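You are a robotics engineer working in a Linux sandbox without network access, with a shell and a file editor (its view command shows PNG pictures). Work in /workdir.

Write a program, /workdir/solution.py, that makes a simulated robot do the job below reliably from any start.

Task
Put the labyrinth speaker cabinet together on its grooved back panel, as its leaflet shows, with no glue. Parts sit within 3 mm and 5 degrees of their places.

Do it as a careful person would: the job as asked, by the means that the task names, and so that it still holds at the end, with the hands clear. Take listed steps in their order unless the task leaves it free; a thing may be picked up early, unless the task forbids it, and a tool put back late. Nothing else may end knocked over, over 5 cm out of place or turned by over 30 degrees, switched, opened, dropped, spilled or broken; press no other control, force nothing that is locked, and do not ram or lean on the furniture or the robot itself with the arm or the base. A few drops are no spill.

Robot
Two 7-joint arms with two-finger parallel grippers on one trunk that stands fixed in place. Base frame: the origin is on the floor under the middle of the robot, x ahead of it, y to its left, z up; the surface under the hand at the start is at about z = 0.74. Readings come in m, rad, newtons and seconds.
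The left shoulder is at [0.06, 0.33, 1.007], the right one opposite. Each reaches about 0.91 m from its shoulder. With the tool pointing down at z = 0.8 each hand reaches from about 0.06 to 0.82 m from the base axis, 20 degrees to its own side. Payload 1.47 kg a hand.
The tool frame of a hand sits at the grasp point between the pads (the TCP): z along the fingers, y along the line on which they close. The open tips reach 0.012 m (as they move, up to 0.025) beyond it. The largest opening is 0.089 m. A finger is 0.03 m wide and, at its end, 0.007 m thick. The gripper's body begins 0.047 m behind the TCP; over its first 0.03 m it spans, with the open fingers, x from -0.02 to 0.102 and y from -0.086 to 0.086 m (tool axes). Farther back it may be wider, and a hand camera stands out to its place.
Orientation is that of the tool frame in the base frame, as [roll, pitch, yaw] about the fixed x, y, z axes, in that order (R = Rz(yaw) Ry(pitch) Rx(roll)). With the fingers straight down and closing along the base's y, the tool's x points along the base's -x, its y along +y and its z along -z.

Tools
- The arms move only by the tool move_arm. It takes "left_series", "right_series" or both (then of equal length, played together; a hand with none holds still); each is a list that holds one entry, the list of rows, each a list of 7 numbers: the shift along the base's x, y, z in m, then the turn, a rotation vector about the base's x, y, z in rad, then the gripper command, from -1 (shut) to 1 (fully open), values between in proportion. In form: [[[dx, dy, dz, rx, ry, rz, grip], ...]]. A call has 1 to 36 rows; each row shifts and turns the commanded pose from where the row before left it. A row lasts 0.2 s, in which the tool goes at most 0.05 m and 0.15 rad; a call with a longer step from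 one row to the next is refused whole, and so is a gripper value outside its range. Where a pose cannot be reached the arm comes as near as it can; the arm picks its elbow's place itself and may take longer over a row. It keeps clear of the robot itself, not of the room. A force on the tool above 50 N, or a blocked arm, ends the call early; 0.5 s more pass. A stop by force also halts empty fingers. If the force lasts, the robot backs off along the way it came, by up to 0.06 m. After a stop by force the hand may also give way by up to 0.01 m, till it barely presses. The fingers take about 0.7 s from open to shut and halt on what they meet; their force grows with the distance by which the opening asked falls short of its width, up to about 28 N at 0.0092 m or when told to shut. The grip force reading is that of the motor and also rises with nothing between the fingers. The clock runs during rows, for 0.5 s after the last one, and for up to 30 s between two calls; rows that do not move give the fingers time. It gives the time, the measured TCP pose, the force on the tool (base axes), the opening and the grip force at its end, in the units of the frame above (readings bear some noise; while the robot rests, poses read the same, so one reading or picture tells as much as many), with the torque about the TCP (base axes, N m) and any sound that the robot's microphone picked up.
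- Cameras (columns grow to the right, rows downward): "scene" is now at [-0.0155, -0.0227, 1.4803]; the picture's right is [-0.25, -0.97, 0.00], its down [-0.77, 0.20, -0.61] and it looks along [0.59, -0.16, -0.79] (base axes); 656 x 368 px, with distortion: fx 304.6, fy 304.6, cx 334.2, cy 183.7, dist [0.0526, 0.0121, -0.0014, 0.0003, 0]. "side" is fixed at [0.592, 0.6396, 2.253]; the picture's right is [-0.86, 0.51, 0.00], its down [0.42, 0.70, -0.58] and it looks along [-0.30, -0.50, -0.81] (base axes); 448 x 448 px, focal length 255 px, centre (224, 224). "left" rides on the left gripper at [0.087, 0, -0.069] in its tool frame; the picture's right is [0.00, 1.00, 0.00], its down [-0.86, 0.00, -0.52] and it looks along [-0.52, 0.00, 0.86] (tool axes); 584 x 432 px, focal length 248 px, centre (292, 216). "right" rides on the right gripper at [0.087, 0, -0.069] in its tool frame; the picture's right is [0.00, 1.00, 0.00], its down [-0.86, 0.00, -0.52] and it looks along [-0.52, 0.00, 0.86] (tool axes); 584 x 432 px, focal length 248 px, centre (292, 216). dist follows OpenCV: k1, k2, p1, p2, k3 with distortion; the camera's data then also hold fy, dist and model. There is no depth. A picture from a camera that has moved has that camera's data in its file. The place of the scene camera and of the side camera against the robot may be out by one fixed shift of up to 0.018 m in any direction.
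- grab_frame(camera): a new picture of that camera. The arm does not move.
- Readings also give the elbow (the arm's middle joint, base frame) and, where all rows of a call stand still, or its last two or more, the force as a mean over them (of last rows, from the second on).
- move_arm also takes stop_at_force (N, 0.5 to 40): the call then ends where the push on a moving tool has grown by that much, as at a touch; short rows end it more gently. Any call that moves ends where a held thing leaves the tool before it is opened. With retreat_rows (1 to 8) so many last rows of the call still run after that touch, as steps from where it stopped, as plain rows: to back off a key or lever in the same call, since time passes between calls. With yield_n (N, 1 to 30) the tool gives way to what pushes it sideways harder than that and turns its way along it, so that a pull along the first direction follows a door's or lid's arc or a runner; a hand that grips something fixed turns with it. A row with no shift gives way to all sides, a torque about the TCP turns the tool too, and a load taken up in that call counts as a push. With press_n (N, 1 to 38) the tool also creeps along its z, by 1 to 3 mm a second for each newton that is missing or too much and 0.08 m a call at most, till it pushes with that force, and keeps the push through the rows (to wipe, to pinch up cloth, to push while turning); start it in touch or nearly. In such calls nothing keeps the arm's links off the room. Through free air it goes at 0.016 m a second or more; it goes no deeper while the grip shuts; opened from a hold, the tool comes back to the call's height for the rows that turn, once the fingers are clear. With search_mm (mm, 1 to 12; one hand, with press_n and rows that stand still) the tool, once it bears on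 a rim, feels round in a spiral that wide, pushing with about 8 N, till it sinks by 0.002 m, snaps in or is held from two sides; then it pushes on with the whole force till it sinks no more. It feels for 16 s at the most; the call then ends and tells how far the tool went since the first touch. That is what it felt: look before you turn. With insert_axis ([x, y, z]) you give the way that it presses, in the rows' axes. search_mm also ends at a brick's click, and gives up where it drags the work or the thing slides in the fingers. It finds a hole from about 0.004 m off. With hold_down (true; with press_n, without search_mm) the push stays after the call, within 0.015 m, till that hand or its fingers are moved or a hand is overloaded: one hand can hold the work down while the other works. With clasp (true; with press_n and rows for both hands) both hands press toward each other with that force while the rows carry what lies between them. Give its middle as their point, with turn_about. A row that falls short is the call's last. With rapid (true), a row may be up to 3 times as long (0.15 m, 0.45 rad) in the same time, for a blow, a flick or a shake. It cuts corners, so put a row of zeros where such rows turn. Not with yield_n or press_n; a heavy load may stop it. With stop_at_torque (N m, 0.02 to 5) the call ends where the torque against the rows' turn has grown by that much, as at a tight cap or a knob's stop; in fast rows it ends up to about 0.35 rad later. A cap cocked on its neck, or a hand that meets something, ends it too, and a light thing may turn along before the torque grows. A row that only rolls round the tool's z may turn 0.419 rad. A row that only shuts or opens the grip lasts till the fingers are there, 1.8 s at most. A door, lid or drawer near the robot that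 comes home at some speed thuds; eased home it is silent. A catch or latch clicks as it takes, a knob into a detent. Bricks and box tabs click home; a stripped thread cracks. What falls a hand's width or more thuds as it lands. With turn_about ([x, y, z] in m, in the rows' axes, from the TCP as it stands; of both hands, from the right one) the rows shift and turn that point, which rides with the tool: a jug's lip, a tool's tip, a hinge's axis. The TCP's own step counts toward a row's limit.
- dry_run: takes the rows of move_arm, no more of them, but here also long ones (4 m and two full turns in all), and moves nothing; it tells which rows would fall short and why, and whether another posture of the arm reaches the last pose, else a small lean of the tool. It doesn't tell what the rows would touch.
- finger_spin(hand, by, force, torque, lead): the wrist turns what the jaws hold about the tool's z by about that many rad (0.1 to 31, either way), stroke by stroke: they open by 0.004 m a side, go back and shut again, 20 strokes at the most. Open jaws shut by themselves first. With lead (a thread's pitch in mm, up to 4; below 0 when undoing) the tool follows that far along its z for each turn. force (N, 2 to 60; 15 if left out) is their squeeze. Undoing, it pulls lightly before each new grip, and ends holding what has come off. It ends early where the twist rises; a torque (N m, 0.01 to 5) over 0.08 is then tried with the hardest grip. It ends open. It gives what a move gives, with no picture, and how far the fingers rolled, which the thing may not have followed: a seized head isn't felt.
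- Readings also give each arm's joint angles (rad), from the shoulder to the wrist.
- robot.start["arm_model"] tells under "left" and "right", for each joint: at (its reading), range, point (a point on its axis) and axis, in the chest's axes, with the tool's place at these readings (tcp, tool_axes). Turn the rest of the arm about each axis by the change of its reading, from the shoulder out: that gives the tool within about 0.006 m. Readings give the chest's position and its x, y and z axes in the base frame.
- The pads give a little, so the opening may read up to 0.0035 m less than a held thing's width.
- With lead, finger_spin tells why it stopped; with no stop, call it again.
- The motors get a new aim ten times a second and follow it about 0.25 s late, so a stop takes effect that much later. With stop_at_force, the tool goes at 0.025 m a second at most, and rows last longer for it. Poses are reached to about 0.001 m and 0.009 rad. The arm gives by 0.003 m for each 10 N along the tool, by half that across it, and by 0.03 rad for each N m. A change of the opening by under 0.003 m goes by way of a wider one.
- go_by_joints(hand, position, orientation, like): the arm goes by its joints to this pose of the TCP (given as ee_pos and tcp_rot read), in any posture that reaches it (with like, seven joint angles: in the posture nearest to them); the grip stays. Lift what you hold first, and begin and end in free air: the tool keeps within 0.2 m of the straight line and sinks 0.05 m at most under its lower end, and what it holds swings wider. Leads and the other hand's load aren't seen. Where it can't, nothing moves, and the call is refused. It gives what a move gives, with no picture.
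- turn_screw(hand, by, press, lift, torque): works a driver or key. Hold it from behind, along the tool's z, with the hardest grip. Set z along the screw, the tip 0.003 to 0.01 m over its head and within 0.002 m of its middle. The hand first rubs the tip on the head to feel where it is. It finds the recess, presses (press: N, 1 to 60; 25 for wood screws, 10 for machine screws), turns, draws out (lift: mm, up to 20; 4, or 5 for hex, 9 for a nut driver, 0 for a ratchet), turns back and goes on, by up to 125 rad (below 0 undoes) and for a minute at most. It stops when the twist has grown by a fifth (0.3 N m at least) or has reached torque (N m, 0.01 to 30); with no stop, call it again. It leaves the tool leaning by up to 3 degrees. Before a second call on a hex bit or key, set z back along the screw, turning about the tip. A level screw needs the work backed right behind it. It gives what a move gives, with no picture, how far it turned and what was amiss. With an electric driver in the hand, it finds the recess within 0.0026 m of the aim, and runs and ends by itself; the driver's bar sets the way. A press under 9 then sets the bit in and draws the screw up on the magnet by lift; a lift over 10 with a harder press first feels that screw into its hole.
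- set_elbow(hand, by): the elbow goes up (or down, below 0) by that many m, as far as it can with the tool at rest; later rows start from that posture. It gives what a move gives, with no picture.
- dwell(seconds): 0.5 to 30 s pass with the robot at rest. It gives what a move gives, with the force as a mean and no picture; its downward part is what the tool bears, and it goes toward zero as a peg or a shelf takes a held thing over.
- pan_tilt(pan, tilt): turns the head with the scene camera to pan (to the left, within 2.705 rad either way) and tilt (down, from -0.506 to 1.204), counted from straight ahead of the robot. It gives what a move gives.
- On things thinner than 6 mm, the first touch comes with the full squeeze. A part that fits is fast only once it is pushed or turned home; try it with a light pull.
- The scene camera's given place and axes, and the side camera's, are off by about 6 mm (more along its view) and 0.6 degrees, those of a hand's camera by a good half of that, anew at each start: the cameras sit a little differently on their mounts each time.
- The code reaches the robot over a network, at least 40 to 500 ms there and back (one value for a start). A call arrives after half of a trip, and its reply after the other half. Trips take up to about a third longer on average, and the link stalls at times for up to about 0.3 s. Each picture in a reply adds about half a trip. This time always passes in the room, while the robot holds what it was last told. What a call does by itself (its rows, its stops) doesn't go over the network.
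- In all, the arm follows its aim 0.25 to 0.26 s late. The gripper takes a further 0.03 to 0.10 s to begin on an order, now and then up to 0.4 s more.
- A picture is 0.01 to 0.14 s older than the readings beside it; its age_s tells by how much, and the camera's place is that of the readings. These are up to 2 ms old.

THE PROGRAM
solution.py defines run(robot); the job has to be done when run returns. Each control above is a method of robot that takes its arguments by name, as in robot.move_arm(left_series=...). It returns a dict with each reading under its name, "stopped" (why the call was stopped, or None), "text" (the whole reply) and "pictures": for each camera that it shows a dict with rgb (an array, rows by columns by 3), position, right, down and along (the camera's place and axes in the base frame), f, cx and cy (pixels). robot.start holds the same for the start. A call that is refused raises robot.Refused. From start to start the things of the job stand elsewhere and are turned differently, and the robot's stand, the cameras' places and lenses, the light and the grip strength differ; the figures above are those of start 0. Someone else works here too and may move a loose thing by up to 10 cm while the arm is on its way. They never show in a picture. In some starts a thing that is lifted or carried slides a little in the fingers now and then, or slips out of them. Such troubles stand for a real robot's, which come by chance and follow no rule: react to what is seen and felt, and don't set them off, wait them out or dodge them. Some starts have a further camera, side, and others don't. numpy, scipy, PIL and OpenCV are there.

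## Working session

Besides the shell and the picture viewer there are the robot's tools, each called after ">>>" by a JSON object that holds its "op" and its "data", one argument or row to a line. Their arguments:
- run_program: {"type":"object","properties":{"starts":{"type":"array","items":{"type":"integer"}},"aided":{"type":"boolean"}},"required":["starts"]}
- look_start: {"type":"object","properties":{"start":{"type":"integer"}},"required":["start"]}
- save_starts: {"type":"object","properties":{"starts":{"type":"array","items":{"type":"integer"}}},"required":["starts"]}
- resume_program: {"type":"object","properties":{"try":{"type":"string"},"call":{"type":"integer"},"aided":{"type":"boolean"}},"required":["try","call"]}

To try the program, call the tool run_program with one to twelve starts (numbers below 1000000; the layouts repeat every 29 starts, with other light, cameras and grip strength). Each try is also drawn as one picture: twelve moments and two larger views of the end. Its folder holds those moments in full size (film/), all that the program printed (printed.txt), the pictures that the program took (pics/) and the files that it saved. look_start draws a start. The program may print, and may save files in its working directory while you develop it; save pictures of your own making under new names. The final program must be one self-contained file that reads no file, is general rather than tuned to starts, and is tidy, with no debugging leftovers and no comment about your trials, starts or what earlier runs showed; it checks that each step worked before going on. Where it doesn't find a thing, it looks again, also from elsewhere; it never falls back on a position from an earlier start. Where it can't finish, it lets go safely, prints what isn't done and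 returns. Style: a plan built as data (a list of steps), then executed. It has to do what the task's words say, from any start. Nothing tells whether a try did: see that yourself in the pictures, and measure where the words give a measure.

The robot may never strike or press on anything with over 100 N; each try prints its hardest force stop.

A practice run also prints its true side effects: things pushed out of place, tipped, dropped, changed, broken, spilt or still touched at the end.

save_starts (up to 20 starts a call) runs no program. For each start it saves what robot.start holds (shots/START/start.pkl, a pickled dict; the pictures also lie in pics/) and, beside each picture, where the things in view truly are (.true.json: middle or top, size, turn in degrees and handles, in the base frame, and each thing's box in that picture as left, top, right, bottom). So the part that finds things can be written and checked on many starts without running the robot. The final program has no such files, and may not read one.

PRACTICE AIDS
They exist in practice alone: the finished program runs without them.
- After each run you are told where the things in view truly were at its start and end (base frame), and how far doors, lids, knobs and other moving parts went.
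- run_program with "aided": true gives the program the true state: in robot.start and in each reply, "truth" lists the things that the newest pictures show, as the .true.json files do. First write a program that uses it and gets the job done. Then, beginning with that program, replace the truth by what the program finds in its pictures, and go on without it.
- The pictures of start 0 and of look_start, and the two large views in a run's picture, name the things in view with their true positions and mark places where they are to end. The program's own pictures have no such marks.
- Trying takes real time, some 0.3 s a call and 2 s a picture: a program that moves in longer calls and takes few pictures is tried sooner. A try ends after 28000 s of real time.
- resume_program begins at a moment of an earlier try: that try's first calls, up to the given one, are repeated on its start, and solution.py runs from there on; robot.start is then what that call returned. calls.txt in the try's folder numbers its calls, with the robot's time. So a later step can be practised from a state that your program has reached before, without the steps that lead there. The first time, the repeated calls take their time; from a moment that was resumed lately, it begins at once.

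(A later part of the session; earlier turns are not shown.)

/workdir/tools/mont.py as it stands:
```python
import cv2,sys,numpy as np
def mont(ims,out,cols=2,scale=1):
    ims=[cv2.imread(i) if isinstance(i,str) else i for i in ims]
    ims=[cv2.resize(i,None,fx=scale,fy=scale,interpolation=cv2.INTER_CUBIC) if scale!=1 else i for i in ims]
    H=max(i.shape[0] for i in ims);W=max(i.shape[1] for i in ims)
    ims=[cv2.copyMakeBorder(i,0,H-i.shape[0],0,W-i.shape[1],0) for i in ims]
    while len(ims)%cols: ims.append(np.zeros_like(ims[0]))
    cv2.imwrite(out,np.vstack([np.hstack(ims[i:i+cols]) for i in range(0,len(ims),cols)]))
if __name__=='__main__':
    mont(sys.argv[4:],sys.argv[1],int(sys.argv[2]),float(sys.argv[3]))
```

```bash
cd /workdir; head -62 runs/006_start0/printed.txt | cut -c1-190; ls runs/006_start0; python3 - <<'E'
import pickle,numpy as np
from scipy.spatial.transform import Rotation as Rot
log=pickle.load(open('runs/006_start0/log.pkl','rb'))
for h,r,g in log:
    p=g['pictures'][h]; R=Rot.from_euler('xyz',r[h+'_tcp_rot']).as_matrix()
    print(h,(R.T@(p['position']-np.array(r[h+'_ee_pos']))*1000).round(2),(R.T@p['along']).round(4),(R.T@p['right']).round(4),p['f'],p['age_s'])
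print(log[0][2]['pictures']['right'].keys(), log[0][2]['pictures']['right']['position'], log[0][1].keys())
E
```

```text
left [0.43 0.3  1.06] [-0.1  2.4 -0.4] [-3.1 -1.8  2. ] [0.496, -0.396, -0.346, 2.14, -0.131, 1.377, -2.417] [0.0, -0.4, -0.8] 0.0887 None
right [ 0.506  -0.093   0.9155] [-1.9 -1.   0.9] [-0.6 -5.1 -1.4] [-0.49, 0.86, 1.307, 1.593, -0.574, 1.569, -2.246] [-0.3, 0.6, 0.4] 0.0889 None
   dwell [-1.9 -1.2  0.9] [-0.6 -5.1 -1.4] [0.3, 0.2, -0.9] [0.02, -0.02, -0.07]
   pic 0.5431599617004395
right [ 0.4558 -0.093   0.9   ] [-1.7 -0.5  1.1] [-0.4 -3.   3.6] [-0.869, 0.635, 1.578, 2.143, -0.721, 1.124, -2.073] [-0.1, 0.5, -1.0] 0.0889 None
   dwell [-1.6 -0.4  1.2] [-0.4 -2.   3.6] [0.3, -0.6, 0.3] [-0.02, 0.02, 0.02]
   pic 0.5338635444641113
right [ 0.5005 -0.0974  0.8772] [-0.3  0.4  0.4] [-1.4 -1.2 -1.5] [-0.766, 0.649, 1.302, 2.028, -0.442, 0.976, -1.354] [-0.2, 0.2, -0.4] 0.0889 None
   dwell [-0.3  0.4  0.4] [-1.4 -1.2 -1.5] [-0.4, -0.4, -0.3] [0.03, 0.0, 0.0]
   pic 0.38372135162353516
right [ 0.4955 -0.0974  0.8772] [ 0.7 -0.3  0.1] [-0.  -0.4 -0.3] [-0.815, 0.255, 1.271, 2.302, -0.173, 0.552, -0.489] [0.1, -0.5, 0.7] 0.0889 None
   dwell [ 0.8 -0.2  0.1] [ 0.8 -0.9  1.7] [0.2, 0.4, 0.0] [0.01, -0.01, 0.01]
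   pic 0.4318358898162842
right [ 0.538  -0.0238  0.9055] [-0.2  1.1  0.7] [-0.1  0.7 -2.3] [-0.003, 0.668, 0.836, 1.478, -0.536, 1.396, -0.138] [-0.4, -0.8, -0.2] 0.0889 None
   dwell [-0.1  1.   0.8] [ 1.6 -0.3 -2.3] [-0.5, 0.4, 0.1] [-0.01, 0.0, 0.04]
   pic 0.4458916187286377
right [ 0.4929 -0.093   0.8772] [ 0.2 -0.2  0.9] [ 5.4 -0.2 -3.6] [-0.229, 0.098, 0.763, 2.304, -0.367, 0.565, 0.82] [0.5, -0.1, -0.4] 0.0889 None
   dwell [ 0.3 -0.1  0.9] [ 5.4 -0.2 -1.6] [-0.1, 0.6, -0.4] [-0.02, 0.01, 0.02]
   pic 0.6234853267669678
right [ 0.498  -0.1106  0.954 ] [-0.7 -0.2  0.2] [ 1.7 -1.4  0.5] [-0.271, -0.01, 0.578, 2.159, 0.538, 0.923, -1.58] [0.6, 0.7, -0.8] 0.0889 None
   dwell [-0.7 -0.2  0.2] [ 0.7 -1.4  0.5] [0.2, 0.2, -1.1] [0.02, -0.01, 0.01]
   pic 0.4520251750946045
right [ 0.5 -0.1  0.9] [ 0.  -0.2  0.2] [ 0.1 -4.1 -1.4] [-0.188, 0.204, 0.703, 2.046, -0.166, 0.941, -1.491] [0.5, -1.5, -0.1] 0.0889 None
right [ 0.5005 -0.1     0.9   ] [-0.6 -0.3  0.2] [ 0.1 -4.1 -1.4] [-0.188, 0.204, 0.703, 2.047, -0.166, 0.941, -1.491] [0.1, -0.5, 0.5] 0.0889 None
right [ 0.501 -0.1    0.9  ] [-1.1 -0.3  0.2] [ 0.1 -4.1 -1.4] [-0.188, 0.204, 0.703, 2.047, -0.166, 0.941, -1.491] [0.2, -0.5, 0.0] 0.0889 None
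right [ 0.502 -0.1    0.9  ] [ 0.  -0.9  0.2] [ 0.1 -4.1 -1.4] [-0.188, 0.211, 0.702, 2.04, -0.169, 0.942, -1.491] [0.6, -0.1, -0.4] 0.0889 None
right [ 0.5015 -0.1     0.9   ] [-0.4 -0.5  0.6] [ 0.1 -4.1 -1.4] [-0.188, 0.208, 0.703, 2.044, -0.168, 0.942, -1.491] [-0.5, 0.0, 0.4] 0.0889 None
right [ 0.501 -0.1    0.9  ] [-0.9 -0.3  0.6] [ 0.1 -4.1 -1.4] [-0.188, 0.204, 0.703, 2.046, -0.166, 0.941, -1.491] [1.0, -0.5, -0.7] 0.0889 None
right [ 0.5 -0.1  0.9] [ 0.1 -0.3  0.6] [ 0.1 -4.1 -1.4] [-0.188, 0.204, 0.703, 2.046, -0.166, 0.941, -1.491] [0.2, 0.8, 0.6] 0.0889 None
right [ 0.5    -0.0995  0.9   ] [ 0.1 -0.8  0.6] [ 0.1 -4.1 -1.4] [-0.188, 0.204, 0.703, 2.046, -0.166, 0.941, -1.491] [0.3, 0.4, 0.0] 0.0889 None
right [ 0.5   -0.099  0.9  ] [ 0.4 -0.2  0.4] [ 0.1 -4.1 -1.4] [-0.187, 0.208, 0.703, 2.044, -0.168, 0.942, -1.487] [-0.1, 0.9, -0.6] 0.0889 None
right [ 0.5 -0.1  0.9] [ 0.1 -0.2  0.3] [ 0.1 -4.1 -1.4] [-0.188, 0.204, 0.703, 2.046, -0.166, 0.941, -1.491] [0.4, -0.5, 0.1] 0.0889 None
right [ 0.5    -0.1     0.9005] [ 0.1 -0.1 -0.2] [ 0.1 -4.1 -1.4] [-0.188, 0.204, 0.703, 2.046, -0.166, 0.941, -1.491] [-0.3, 0.0, -0.4] 0.0889 None
right [ 0.5   -0.1    0.901] [ 0.  -1.   0.2] [ 0.1 -4.1 -1.4] [-0.19, 0.201, 0.703, 2.047, -0.162, 0.942, -1.494] [-0.1, -1.1, 0.1] 0.0889 None
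right [ 0.5 -0.1  0.9] [-0.3 -1.2  0.3] [ 0.1 -4.1 -1.4] [-0.19, 0.202, 0.703, 2.049, -0.164, 0.941, -1.492] [-0.5, 0.1, 0.2] 0.0889 None
right [ 0.5 -0.1  0.9] [-0.3 -1.2  0.4] [ 0.1 -4.1 -4.9] [-0.19, 0.202, 0.703, 2.049, -0.164, 0.941, -1.492] [-0.2, -0.7, -0.2] 0.0889 None
right [ 0.5 -0.1  0.9] [-0.3 -1.2  0.4] [ 0.1 -4.1  0.6] [-0.19, 0.202, 0.703, 2.049, -0.164, 0.941, -1.501] [0.3, 0.8, 0.7] 0.0889 None
right [ 0.5 -0.1  0.9] [-0.3 -1.2  0.4] [ 0.1 -4.1 -2.9] [-0.19, 0.202, 0.703, 2.049, -0.164, 0.941, -1.501] [-0.7, -1.0, -0.4] 0.0889 None
right [ 0.5 -0.1  0.9] [-0.8  0.   0.5] [ 0.1 -4.1  0.6] [-0.188, 0.202, 0.705, 2.049, -0.164, 0.941, -1.497] [0.1, 0.1, 0.7] 0.0889 None
right [ 0.5 -0.1  0.9] [-0.8  0.   0.5] [ 0.1 -4.1  4.1] [-0.188, 0.202, 0.705, 2.049, -0.164, 0.941, -1.497] [0.2, -0.2, -0.9] 0.0889 None
right [ 0.5 -0.1  0.9] [-0.8  0.   0.5] [ 0.1 -4.1 -1.4] [-0.188, 0.202, 0.703, 2.049, -0.164, 0.941, -1.491] [0.9, -0.3, 0.8] 0.0889 None
right [ 0.5 -0.1  0.9] [-0.8 -0.1 -0.5] [ 0.1 -4.1 -1.4] [-0.187, 0.204, 0.703, 2.051, -0.166, 0.937, -1.489] [0.9, 0.0, -0.1] 0.0441 None
   dwell [-0.8 -0.1 -0.5] [ 0.1 -4.1 -1.4] [0.0, -0.7, 0.1] [0.0, -0.01, 0.03]
   pic 0.37198758125305176
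right [ 0.5 -0.1  0.9] [-0.8 -0.1 -0.5] [ 0.1 -4.1 -1.4] [-0.187, 0.204, 0.703, 2.051, -0.166, 0.937, -1.489] [0.9, 0.1, -0.6] 0.0223 None
   dwell [-0.8 -0.1 -0.5] [ 0.1 -4.1 -1.4] [1.2, 0.5, -0.1] [-0.03, -0.01, 0.01]
   pic 0.39340996742248535
right [ 0.5 -0.1  0.9] [-0.8 -0.1 -0.5] [ 0.1 -4.1 -1.4] [-0.187, 0.204, 0.703, 2.051, -0.166, 0.937, -1.489] [-1.0, 0.7, 0.0] 0.0086 None
   dwell [-0.8 -0.1 -0.5] [ 0.1 -4.1 -1.4] [-0.9, 0.3, -0.7] [0.02, 0.02, -0.02]
   pic 0.33966493606567383
right [ 0.5 -0.1  0.9] [-0.8 -0.1 -0.5] [ 0.1 -4.1 -1.4] [-0.187, 0.204, 0.703, 2.051, -0.166, 0.937, -1.489] [0.0, 0.4, -0.4] 0.0001 None
   dwell [-0.8 -0.1 -0.5] [ 0.1 -4.1 -1.4] [1.0, -0.4, -0.4] [0.02, 0.04, 0.03]
   pic 0.4294302463531494
right [ 0.4  -0.45  1.  ] [-0.3 -0.1  0.3] [-1.  -2.9 -4. ] [-0.473, -0.398, 0.117, 2.332, 0.047, 1.201, -2.997] [-0.3, 0.2, -0.1] 0.0889 None
left [ 0.506  -0.093   0.9155] [-1.9 -0.2  0.2] [-1.5 -4.1 -1.1] [0.709, 0.834, -0.068, 0.951, 0.26, 1.635, -2.506] [0.0, -0.1, -0.6] 0.0887 None
   dwell [-1.8  0.2  0.2] [-1.5 -4.1 -1.1] [-0.3, 0.1, 0.2] [-0.02, -0.01, 0.0]
   pic 0.44630956649780273
left [ 0.4558 -0.093   0.9   ] [-0.1 -0.1  0.2] [ 0.4  2.  -1.6] [0.927, 0.428, -0.129, 1.674, 0.063, 1.045, -2.367] [0.4, 0.1, -1.0] 0.0887 None
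   dwell [-0.  -0.2  0.2] [ 0.4  2.  -1.6] [0.0, -0.3, -1.2] [-0.03, -0.01, -0.01]
   pic 0.39285993576049805
left [ 0.4952 -0.0979  0.8772] [-0.1  0.1  0.1] [ 1.3 -4.8 -3. ] [0.929, 0.543, -0.257, 1.59, 0.353, 1.016, -1.574] [-0.7, -0.9, 0.3] 0.0887 None
   dwell [-0.1  0.1  0.3] [ 1.3 -4.8 -4. ] [0.1, -0.5, -0.3] [-0.02, -0.01, 0.02]
calls.txt
film
film.png
log.pkl
pics
printed.txt
solution.py
right [ 86.74  -0.43 -67.18] [-5.17e-01  5.00e-04  8.56e-01] [ 5.e-04  1.e+00 -3.e-04] 247.7 0.043
right [ 87.17  -0.51 -67.27] [-0.5165 -0.      0.8563] [ 1.e-04  1.e+00 -0.e+00] 247.7 0.041
right [ 86.04  -0.5  -67.34] [-5.163e-01 -8.000e-04  8.563e-01] [3.0e-04 1.0e+00 1.1e-03] 247.7 0.036
right [ 85.72  -0.1  -67.54] [-0.5178 -0.0009  0.8556] [-7.e-04  1.e+00  6.e-04] 247.7 0.031
right [ 86.58  -0.29 -67.21] [-5.180e-01 -3.000e-04  8.554e-01] [6.e-04 1.e+00 7.e-04] 247.7 0.029
right [ 85.71   0.23 -67.51] [-0.5179  0.      0.8555] [-1.1e-03  1.0e+00 -7.0e-04] 247.7 0.047
right [ 85.74  -0.43 -67.78] [-5.17e-01 -2.00e-04  8.56e-01] [-4.e-04  1.e+00 -1.e-04] 247.7 0.017
right [ 86.75  -0.17 -67.27] [-0.5169 -0.0009  0.856 ] [-1.1000e-03  1.0001e+00  3.0000e-04] 247.7 0.047
right [ 86.75  -0.17 -67.37] [-5.17e-01 -8.00e-04  8.56e-01] [-1.1000e-03  1.0001e+00  3.0000e-04] 247.7 0.044
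right [ 86.75  -0.17 -67.37] [-0.5169 -0.0009  0.856 ] [-1.1000e-03  1.0001e+00  3.0000e-04] 247.7 0.019
right [ 86.75  -0.17 -67.37] [-0.5169 -0.0009  0.856 ] [-1.1000e-03  1.0001e+00  3.0000e-04] 247.7 0.016
left [ 87.25  -0.2  -68.64] [-5.157e-01  3.000e-04  8.568e-01] [-0.e+00  1.e+00 -3.e-04] 247.7 0.046
left [ 87.14   0.09 -68.63] [-5.166e-01 -7.000e-04  8.562e-01] [-1.3e-03  1.0e+00  2.0e-04] 247.7 0.045
left [ 87.13   0.47 -68.68] [-5.170e-01  8.000e-04  8.559e-01] [-1.000e-04  9.999e-01 -1.100e-03] 247.7 0.04
left [ 86.41   0.53 -69.01] [-0.5166  0.0012  0.8562] [ 1.e-03  1.e+00 -8.e-04] 247.7 0.035
left [ 85.88   0.22 -69.26] [-0.5177 -0.      0.8555] [-7.e-04  1.e+00 -4.e-04] 247.7 0.03
left [ 86.13  -0.55 -69.11] [-0.5168 -0.0009  0.8561] [-4.e-04  1.e+00  8.e-04] 247.7 0.023
left [ 86.83  -0.57 -68.77] [-0.5175 -0.0011  0.8557] [1.0e-04 1.0e+00 1.3e-03] 247.7 0.031
dict_keys(['position', 'right', 'down', 'along', 'f', 'cx', 'cy', 'age_s', 'rgb']) [ 0.4451 -0.0945  1.0089] dict_keys(['stopped', 'text', 'time_s', 'left_ee_pos', 'left_tcp_rot', 'left_contact_force', 'left_mean force', 'left_torque', 'left_gripper_width', 'left_gripper_force', 'left_joint angles', 'left_elbow', 'right_ee_pos', 'right_tcp_rot', 'right_contact_force', 'right_mean force', 'right_torque', 'right_gripper_width', 'right_gripper_force', 'right_joint angles', 'right_elbow', 'chest position', 'chest axes', 'head pan, tilt', 'pictures'])
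```

```bash
cd /workdir/tools; python3 - <<'E'
import pickle,numpy as np
from mont import *
log=pickle.load(open('../runs/006_start0/log.pkl','rb'))
mont([log[i][2]['pictures'][log[i][0]]['rgb'][...,::-1] for i in (3,7,8,9,10,14)],'../view/a.png',3,1)
E
```

```text
(no output)
```

View /workdir/view/a.png

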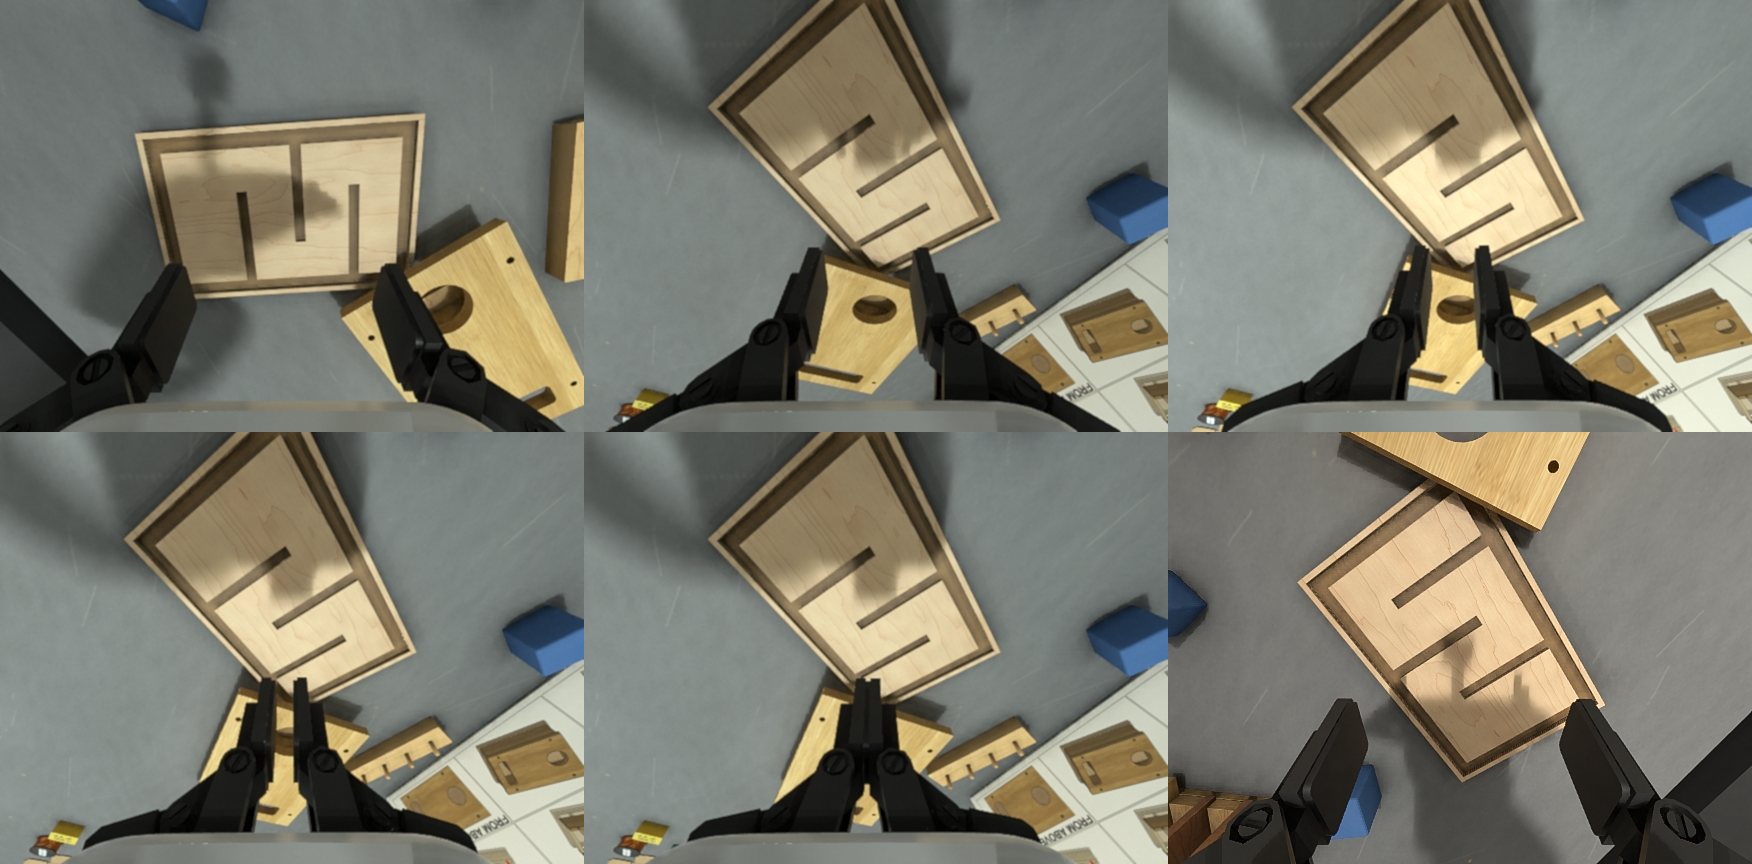

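```bash
cd /workdir/tools; cat > ba0.py <<'E'
import pickle,numpy as np,cv2,sys
from scipy.spatial.transform import Rotation as Rot
from scipy.optimize import least_squares
log=pickle.load(open('../runs/006_start0/log.pkl','rb'))
# geometry params g: outer x,y ; groove outer x,y; groove inner x,y; div half width; d1,d2,d3; dend
G0=np.array([120,80,115.2,75.2,102.8,62.8,4.7,-38,12,62,25.2])*1e-3
def segs(g):
    ox,oy,ax,ay,bx,by,w,d1,d2,d3,e=g
    S=[]
    def loop(P,sgn):
        for i in range(len(P)): S.append((P[i],P[(i+1)%len(P)],sgn))
    loop([(-ox,-oy),(ox,-oy),(ox,oy),(-ox,oy)],1)
    loop([(-ax,-ay),(ax,-ay),(ax,ay),(-ax,ay)],-1)
    loop([(-bx,-by),(d1-w,-by),(d1-w,e),(d1+w,e),(d1+w,-by),(d3-w,-by),(d3-w,e),(d3+w,e),(d3+w,-by),(bx,-by),(bx,by),(d2+w,by),(d2+w,-e),(d2-w,-e),(d2-w,by),(-bx,by)],1)
    return S
cnt=[max(1,int(np.linalg.norm(np.subtract(a,b))/.003)-1) for a,b,s in segs(G0)]
def pts(g):
    P=[];T=[];I=[]
    for i,((a,b,s),n) in enumerate(zip(segs(g),cnt)):
        a=np.array([*a,0]);b=np.array([*b,0]); t=(np.arange(n)+1)/(n+1)
        P.append(a+t[:,None]*(b-a)); T.append(np.tile(s*(b-a)/np.linalg.norm(b-a),(n,1))); I+= [i]*n
    return np.vstack(P),np.vstack(T),np.array(I)
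V=[]
for i,(h,r,g) in enumerate(log):
    if i in (8,9,10): continue
    p=g['pictures'][h]; R=Rot.from_matrix(np.stack([p['right'],p['down'],p['along']],1)).as_matrix()
    V.append(dict(h=h,R=R,p=p['position'],f=p['f'],im=p['rgb'].astype(np.float32),ee=np.array(r[h+'_ee_pos'])))
MODE=sys.argv[1]
def cam(v,c):
    R=v['R']; p=v['p']
    if MODE=='ee': p=v['ee']+R@np.array([0,-.1102,-.1038])*np.array([1,1,1])*0+R@EEOFF
    return R@Rot.from_rotvec(c[:3]).as_matrix(), p+R@c[3:6], v['f']*(1+c[6]), c[7], c[8:10]
v=V[0]; EEOFF=v['R'].T@(v['p']-v['ee'])
def project(v,c,P):
    R,p,f,k,pp=cam(v,c); q=(P-p)@R; n=q[:,:2]/q[:,2:]
    n=n*(1+k*(n**2).sum(1,keepdims=True))
    return n*f+[291.5,215.5]+pp*100
def world(x,P): return Rot.from_euler('z',x[3]).apply(P)+x[:3]
def unpack(x): return x[:4],{'left':x[4:14],'right':x[14:24]},x[24:35]
def measure(x,rng):
    o,C,g=unpack(x); P,T,I=pts(g); M=[]
    for v in V:
        c=C[v['h']]; u=project(v,c,world(o,P)); t=project(v,c,world(o,P+T*1e-4))-u; t/=np.linalg.norm(t,axis=1)[:,None]
        n=np.stack([t[:,1],-t[:,0]],1)
        s=np.arange(-rng-2,rng+2.01,.25); gray=v['im'].mean(2)
        prof=0
        for k in (-1,0,1):
            q=(u[:,None]+n[:,None]*s[None,:,None]+t[:,None]*k).astype(np.float32); prof=prof+cv2.remap(gray,q[...,0],q[...,1],cv2.INTER_CUBIC)/3
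        from scipy.ndimage import gaussian_filter1d
        d=gaussian_filter1d(prof,2.5,axis=1,order=1)*4
        d[:,:7]=0; d[:,-7:]=0
        j=d.argmax(1).clip(1,len(s)-2); r=np.arange(len(j)); a,b,cc=d[r,j-1],d[r,j],d[r,j+1]
        off=s[j]+.25*.5*(a-cc)/np.minimum(a-2*b+cc,-1e-6)
        ok=(b>4)&(u[:,0]>5)&(u[:,0]<578)&(u[:,1]>5)&(u[:,1]<255)&(abs(off)<rng)
        M.append((np.where(ok)[0],(u+n*off[:,None])[ok],n[ok]))
    return M
def res(x,M,split=False):
    o,C,g=unpack(x); P,T,I=pts(g); W=world(o,P)
    r=[((project(v,C[v['h']],W[i])-u)*n).sum(1) for v,(i,u,n) in zip(V,M)]
    return r if split else np.concatenate(r)
x=np.r_[.498,-.093,.755,np.radians(-26),np.zeros(20),G0]
def fit(x,free,rngs):
    for rng in rngs:
        M=measure(x,rng)
        def f(y):
            z=x.copy(); z[free]=y; return res(z,M)
        x=x.copy(); x[free]=least_squares(f,x[free],loss='cauchy',f_scale=max(.2,rng/6),x_scale='jac').x
    r=res(x,M,True); o,C,g=unpack(x)
    print('pose',o[:3].round(5),np.degrees(o[3]).round(3)); 
    for h in C: print(h,(C[h]*1000).round(2))
    print((g*1000).round(2)); print('mad',[round(float(1.48*np.median(abs(a))),3) for a in r])
    return x,M
base=[0,1,3]+list(range(4,10))+list(range(14,20))
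x,M=fit(x,base,[10,8,6,4,3,2,2])
x,M=fit(x,base+[2],[2,2])
x,M=fit(x,base+[2,10,20],[2,2])
x,M=fit(x,base+[2,10,20,11,21],[2,2])
x,M=fit(x,base+[2,10,20,11,21,12,13,22,23],[2,2])
x,M=fit(x,base+[2,10,20,11,21]+list(range(24,32))+[33,34],[2,2])
o,C,g=unpack(x); P,T,I=pts(g)
for v,(i,u,n) in zip(V,M):
    s=least_squares(lambda y:((project(v,C[v['h']],world(y,P[i]))-u)*n).sum(1),o,loss='cauchy',f_scale=.2,x_scale='jac')
    print(v['h'],((s.x-o)*1000).round(2),round(1.48*np.median(abs(s.fun)),3),len(i))
E
python3 ba0.py cam; python3 ba0.py ee | tail -22
```

```text
pose [ 0.49703 -0.09315  0.755  ] -26.01
left [ 0.1   2.26 -2.69 -2.24 -0.84  3.82  0.    0.    0.    0.  ]
right [-1.45  4.54 -0.15  3.25 -0.35 -7.91  0.    0.    0.    0.  ]
[120.   80.  115.2  75.2 102.8  62.8   4.7 -38.   12.   62.   25.2]
mad [0.35, 0.623, 0.449, 0.294, 0.394, 0.215, 0.3, 0.374, 0.152, 0.175, 0.17, 0.199, 0.248, 0.164, 0.211]
pose [ 0.49713 -0.09315  0.75365] -25.958
left [ 0.89  2.45 -3.35 -2.31 -1.08  5.13  0.    0.    0.    0.  ]
right [-3.3   5.61 -0.88  3.02 -1.28 -6.67  0.    0.    0.    0.  ]
[120.   80.  115.2  75.2 102.8  62.8   4.7 -38.   12.   62.   25.2]
mad [0.273, 0.439, 0.311, 0.21, 0.282, 0.188, 0.214, 0.211, 0.252, 0.164, 0.218, 0.151, 0.155, 0.254, 0.185]
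pose [ 0.49713 -0.09316  0.7536 ] -25.965
left [ 0.7   2.59 -3.23 -2.34 -1.13  4.38  3.72  0.    0.    0.  ]
right [-3.4   5.58 -0.77  3.03 -1.31 -7.16  2.41  0.    0.    0.  ]
[120.   80.  115.2  75.2 102.8  62.8   4.7 -38.   12.   62.   25.2]
mad [0.261, 0.416, 0.291, 0.199, 0.271, 0.185, 0.197, 0.202, 0.225, 0.17, 0.214, 0.161, 0.158, 0.271, 0.168]
pose [ 0.49713 -0.09316  0.75358] -25.955
left [ 1.39  2.89 -3.36 -2.42 -0.96  3.59  6.05  5.88  0.    0.  ]
right [-3.18  5.62 -0.92  3.02 -1.26 -7.48  3.46  1.85  0.    0.  ]
[120.   80.  115.2  75.2 102.8  62.8   4.7 -38.   12.   62.   25.2]
mad [0.258, 0.421, 0.294, 0.198, 0.268, 0.181, 0.192, 0.208, 0.22, 0.17, 0.196, 0.151, 0.17, 0.274, 0.169]
pose [ 0.49712 -0.09316  0.75358] -25.959
left [ 1.    3.94 -3.27 -2.11 -0.94  3.44  6.67  5.69  6.39  1.11]
right [-3.02  4.74 -0.93  2.98 -1.23 -7.53  3.52  2.55 -2.81 -0.07]
[120.   80.  115.2  75.2 102.8  62.8   4.7 -38.   12.   62.   25.2]
mad [0.248, 0.418, 0.308, 0.216, 0.279, 0.181, 0.188, 0.202, 0.208, 0.173, 0.209, 0.147, 0.182, 0.244, 0.159]
pose [ 0.49711 -0.09317  0.75354] -25.98
left [ 0.8   3.56 -3.04 -2.01 -1.    3.88  7.33  4.74  6.39  1.11]
right [-3.4   4.46 -0.77  3.04 -1.33 -7.08  4.32  1.19 -2.81 -0.07]
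[119.81  79.92 114.84  75.01 102.54  62.62   4.67 -37.89  12.    61.89
  25.37]
mad [0.199, 0.368, 0.289, 0.15, 0.245, 0.144, 0.154, 0.141, 0.193, 0.185, 0.232, 0.165, 0.174, 0.204, 0.149]
right [-0.05 -0.16  0.15 -0.39] 0.144 582
right [-0.21 -0.2  -0.11 -0.01] 0.215 609
right [ 0.14 -0.14  0.05 -0.11] 0.14 567
right [-0.   -0.1  -0.01 -0.53] 0.13 580
right [0.18 0.15 0.17 0.63] 0.18 700
right [-0.03  0.03  0.18 -0.25] 0.112 547
right [ 0.02 -0.12  0.06  0.04] 0.125 651
right [ 0.02  0.06 -0.02 -0.95] 0.153 746
left [-0.19  0.06 -0.16  0.2 ] 0.144 572
left [ 0.18  0.08 -0.2  -0.71] 0.155 603
left [ 0.02  0.22  0.03 -0.2 ] 0.202 563
left [0.05 0.04 0.02 0.3 ] 0.144 573
left [-0.05  0.1  -0.08 -0.01] 0.159 549
left [-0.09  0.13  0.05 -0.25] 0.157 585
left [ 0.14 -0.05  0.01  0.27] 0.116 700
mad [0.248, 0.27, 0.266, 0.213, 0.201, 0.169, 0.19, 0.202, 0.169, 0.145, 0.208, 0.147, 0.142, 0.222, 0.157]
pose [ 0.49771 -0.0929   0.75488] -26.258
left [ 3.94  1.    1.29 -1.19  0.93  3.02 -2.4   0.85  3.91 -1.33]
right [-4.35  4.53  4.04  3.44 -0.28 -8.29  1.64 -0.6  -2.45  3.75]
[120.16  80.14 115.18  75.18 102.82  62.79   4.68 -37.98  12.    62.04
  25.41]
mad [0.182, 0.214, 0.192, 0.163, 0.194, 0.15, 0.156, 0.143, 0.18, 0.153, 0.219, 0.177, 0.178, 0.161, 0.135]
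right [ 0.02 -0.06  0.18 -0.24] 0.154 583
right [-0.14  0.04  0.09  0.28] 0.204 609
right [ 0.04 -0.03  0.15  0.4 ] 0.144 567
right [-0.07  0.03 -0.04 -0.31] 0.131 580
right [ 0.05 -0.09  0.13  0.77] 0.162 705
right [-0.03 -0.11  0.09  0.19] 0.128 548
right [-0.08  0.03 -0.1   0.19] 0.129 650
right [-0.02 -0.03 -0.04 -0.21] 0.143 745
left [ 0.14 -0.03  0.09  0.32] 0.15 573
left [-0.03 -0.11 -0.03 -0.86] 0.128 602
left [ 0.12  0.27  0.09 -0.17] 0.192 561
left [ 0.01  0.02 -0.08  0.57] 0.143 573
left [ 0.03 -0.04 -0.13  0.3 ] 0.149 550
left [-0.03  0.12 -0.02 -0.06] 0.149 585
left [ 0.15  0.08 -0.    0.48] 0.103 698
```

```bash
cd /workdir/tools; python3 ba0.py ee | head -25; python3 - <<'E'
import pickle,numpy as np
from scipy.spatial.transform import Rotation as Rot
log=pickle.load(open('../runs/006_start0/log.pkl','rb'))
for hh in ('left','right'):
    A=[];b=[]
    for h,r,g in log:
        if h!=hh: continue
        p=g['pictures'][h]; R=Rot.from_matrix(np.stack([p['right'],p['down'],p['along']],1)).as_matrix()
        Rt=Rot.from_euler('xyz',r[h+'_tcp_rot']).as_matrix()
        M=Rt.T@R; print(h,np.degrees(np.arctan2(-M[0,2],M[2,2])).round(3),end='; ')
        Rt=R@np.array([[0,1,0],[-.856,0,-.517],[-.517,0,.856]])
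        A.append(np.hstack([Rt,np.eye(3)])); b.append(p['position']-np.array(r[h+'_ee_pos']))
    x=np.linalg.lstsq(np.vstack(A),np.concatenate(b),rcond=None)[0]; print('\n',(x*1000).round(2),((np.vstack(A)@x-np.concatenate(b))*1000).round(2))
E
```

```text
pose [ 0.49772 -0.09289  0.755  ] -26.233
left [ 3.07  0.82  1.   -1.49  0.89  2.55  0.    0.    0.    0.  ]
right [-3.2   5.39  3.76  3.46 -0.33 -7.86  0.    0.    0.    0.  ]
[120.   80.  115.2  75.2 102.8  62.8   4.7 -38.   12.   62.   25.2]
mad [0.27, 0.266, 0.251, 0.199, 0.205, 0.173, 0.209, 0.203, 0.185, 0.145, 0.21, 0.152, 0.159, 0.219, 0.178]
pose [ 0.49773 -0.09289  0.75485] -26.229
left [ 3.08  0.78  0.93 -1.49  0.84  2.69  0.    0.    0.    0.  ]
right [-3.5   5.46  3.68  3.45 -0.46 -7.72  0.    0.    0.    0.  ]
[120.   80.  115.2  75.2 102.8  62.8   4.7 -38.   12.   62.   25.2]
mad [0.264, 0.266, 0.244, 0.205, 0.191, 0.174, 0.208, 0.212, 0.165, 0.145, 0.206, 0.149, 0.154, 0.25, 0.168]
pose [ 0.49773 -0.09289  0.75486] -26.236
left [ 3.19  0.62  1.03 -1.44  0.86  3.28 -2.78  0.    0.    0.  ]
right [-3.52  5.44  3.8   3.45 -0.46 -7.99  1.15  0.    0.    0.  ]
[120.   80.  115.2  75.2 102.8  62.8   4.7 -38.   12.   62.   25.2]
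mad [0.258, 0.265, 0.249, 0.207, 0.188, 0.172, 0.208, 0.21, 0.163, 0.133, 0.207, 0.143, 0.153, 0.244, 0.167]
pose [ 0.49773 -0.09289  0.75485] -26.228
left [ 3.61  0.76  0.92 -1.48  0.96  2.87 -1.62  3.23  0.    0.  ]
right [-3.35  5.43  3.66  3.45 -0.42 -8.21  1.89  1.2   0.    0.  ]
[120.   80.  115.2  75.2 102.8  62.8   4.7 -38.   12.   62.   25.2]
mad [0.258, 0.261, 0.25, 0.202, 0.184, 0.175, 0.204, 0.208, 0.173, 0.137, 0.2, 0.145, 0.145, 0.243, 0.172]
pose [ 0.49773 -0.09289  0.75485] -26.238
left [ 3.93  1.33  1.1  -1.28  0.92  2.9  -1.72  3.19  3.91 -1.33]
right [-4.41  4.69  3.78  3.41 -0.32 -8.53  3.03  1.11 -2.45  3.75]
[120.   80.  115.2  75.2 102.8  62.8   4.7 -38.   12.   62.   25.2]
mad [0.248, 0.27, 0.266, 0.213, 0.201, 0.169, 0.19, 0.202, 0.169, 0.145, 0.208, 0.147, 0.142, 0.222, 0.157]
left 31.041; left 31.107; left 31.133; left 31.104; left 31.182; left 31.118; left 31.162; 
 [ 8.669e+01  5.000e-02 -6.938e+01 -6.900e-01 -2.000e-01 -5.600e-01] [ 0.24  0.02  0.04 -0.21 -0.12  0.23  0.    0.03  0.06 -0.08 -0.   -0.09
  0.07 -0.06 -0.15 -0.02  0.21 -0.1  -0.01 -0.08  0.02]
right 31.13; right 31.096; right 31.09; right 31.185; right 31.194; right 31.191; right 31.129; right 31.127; right 31.128; right 31.127; right 31.126; 
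 [ 8.671e+01  6.000e-02 -6.920e+01 -4.700e-01 -2.700e-01 -1.860e+00] [ 0.23  0.15  0.03  0.02  0.3   0.12  0.01  0.13  0.15  0.06  0.13 -0.06
  0.1   0.01 -0.03  0.15 -0.17 -0.03  0.05  0.   -0.16 -0.15 -0.14  0.07
 -0.16 -0.14 -0.03 -0.15 -0.14 -0.03 -0.15 -0.14 -0.03]
```

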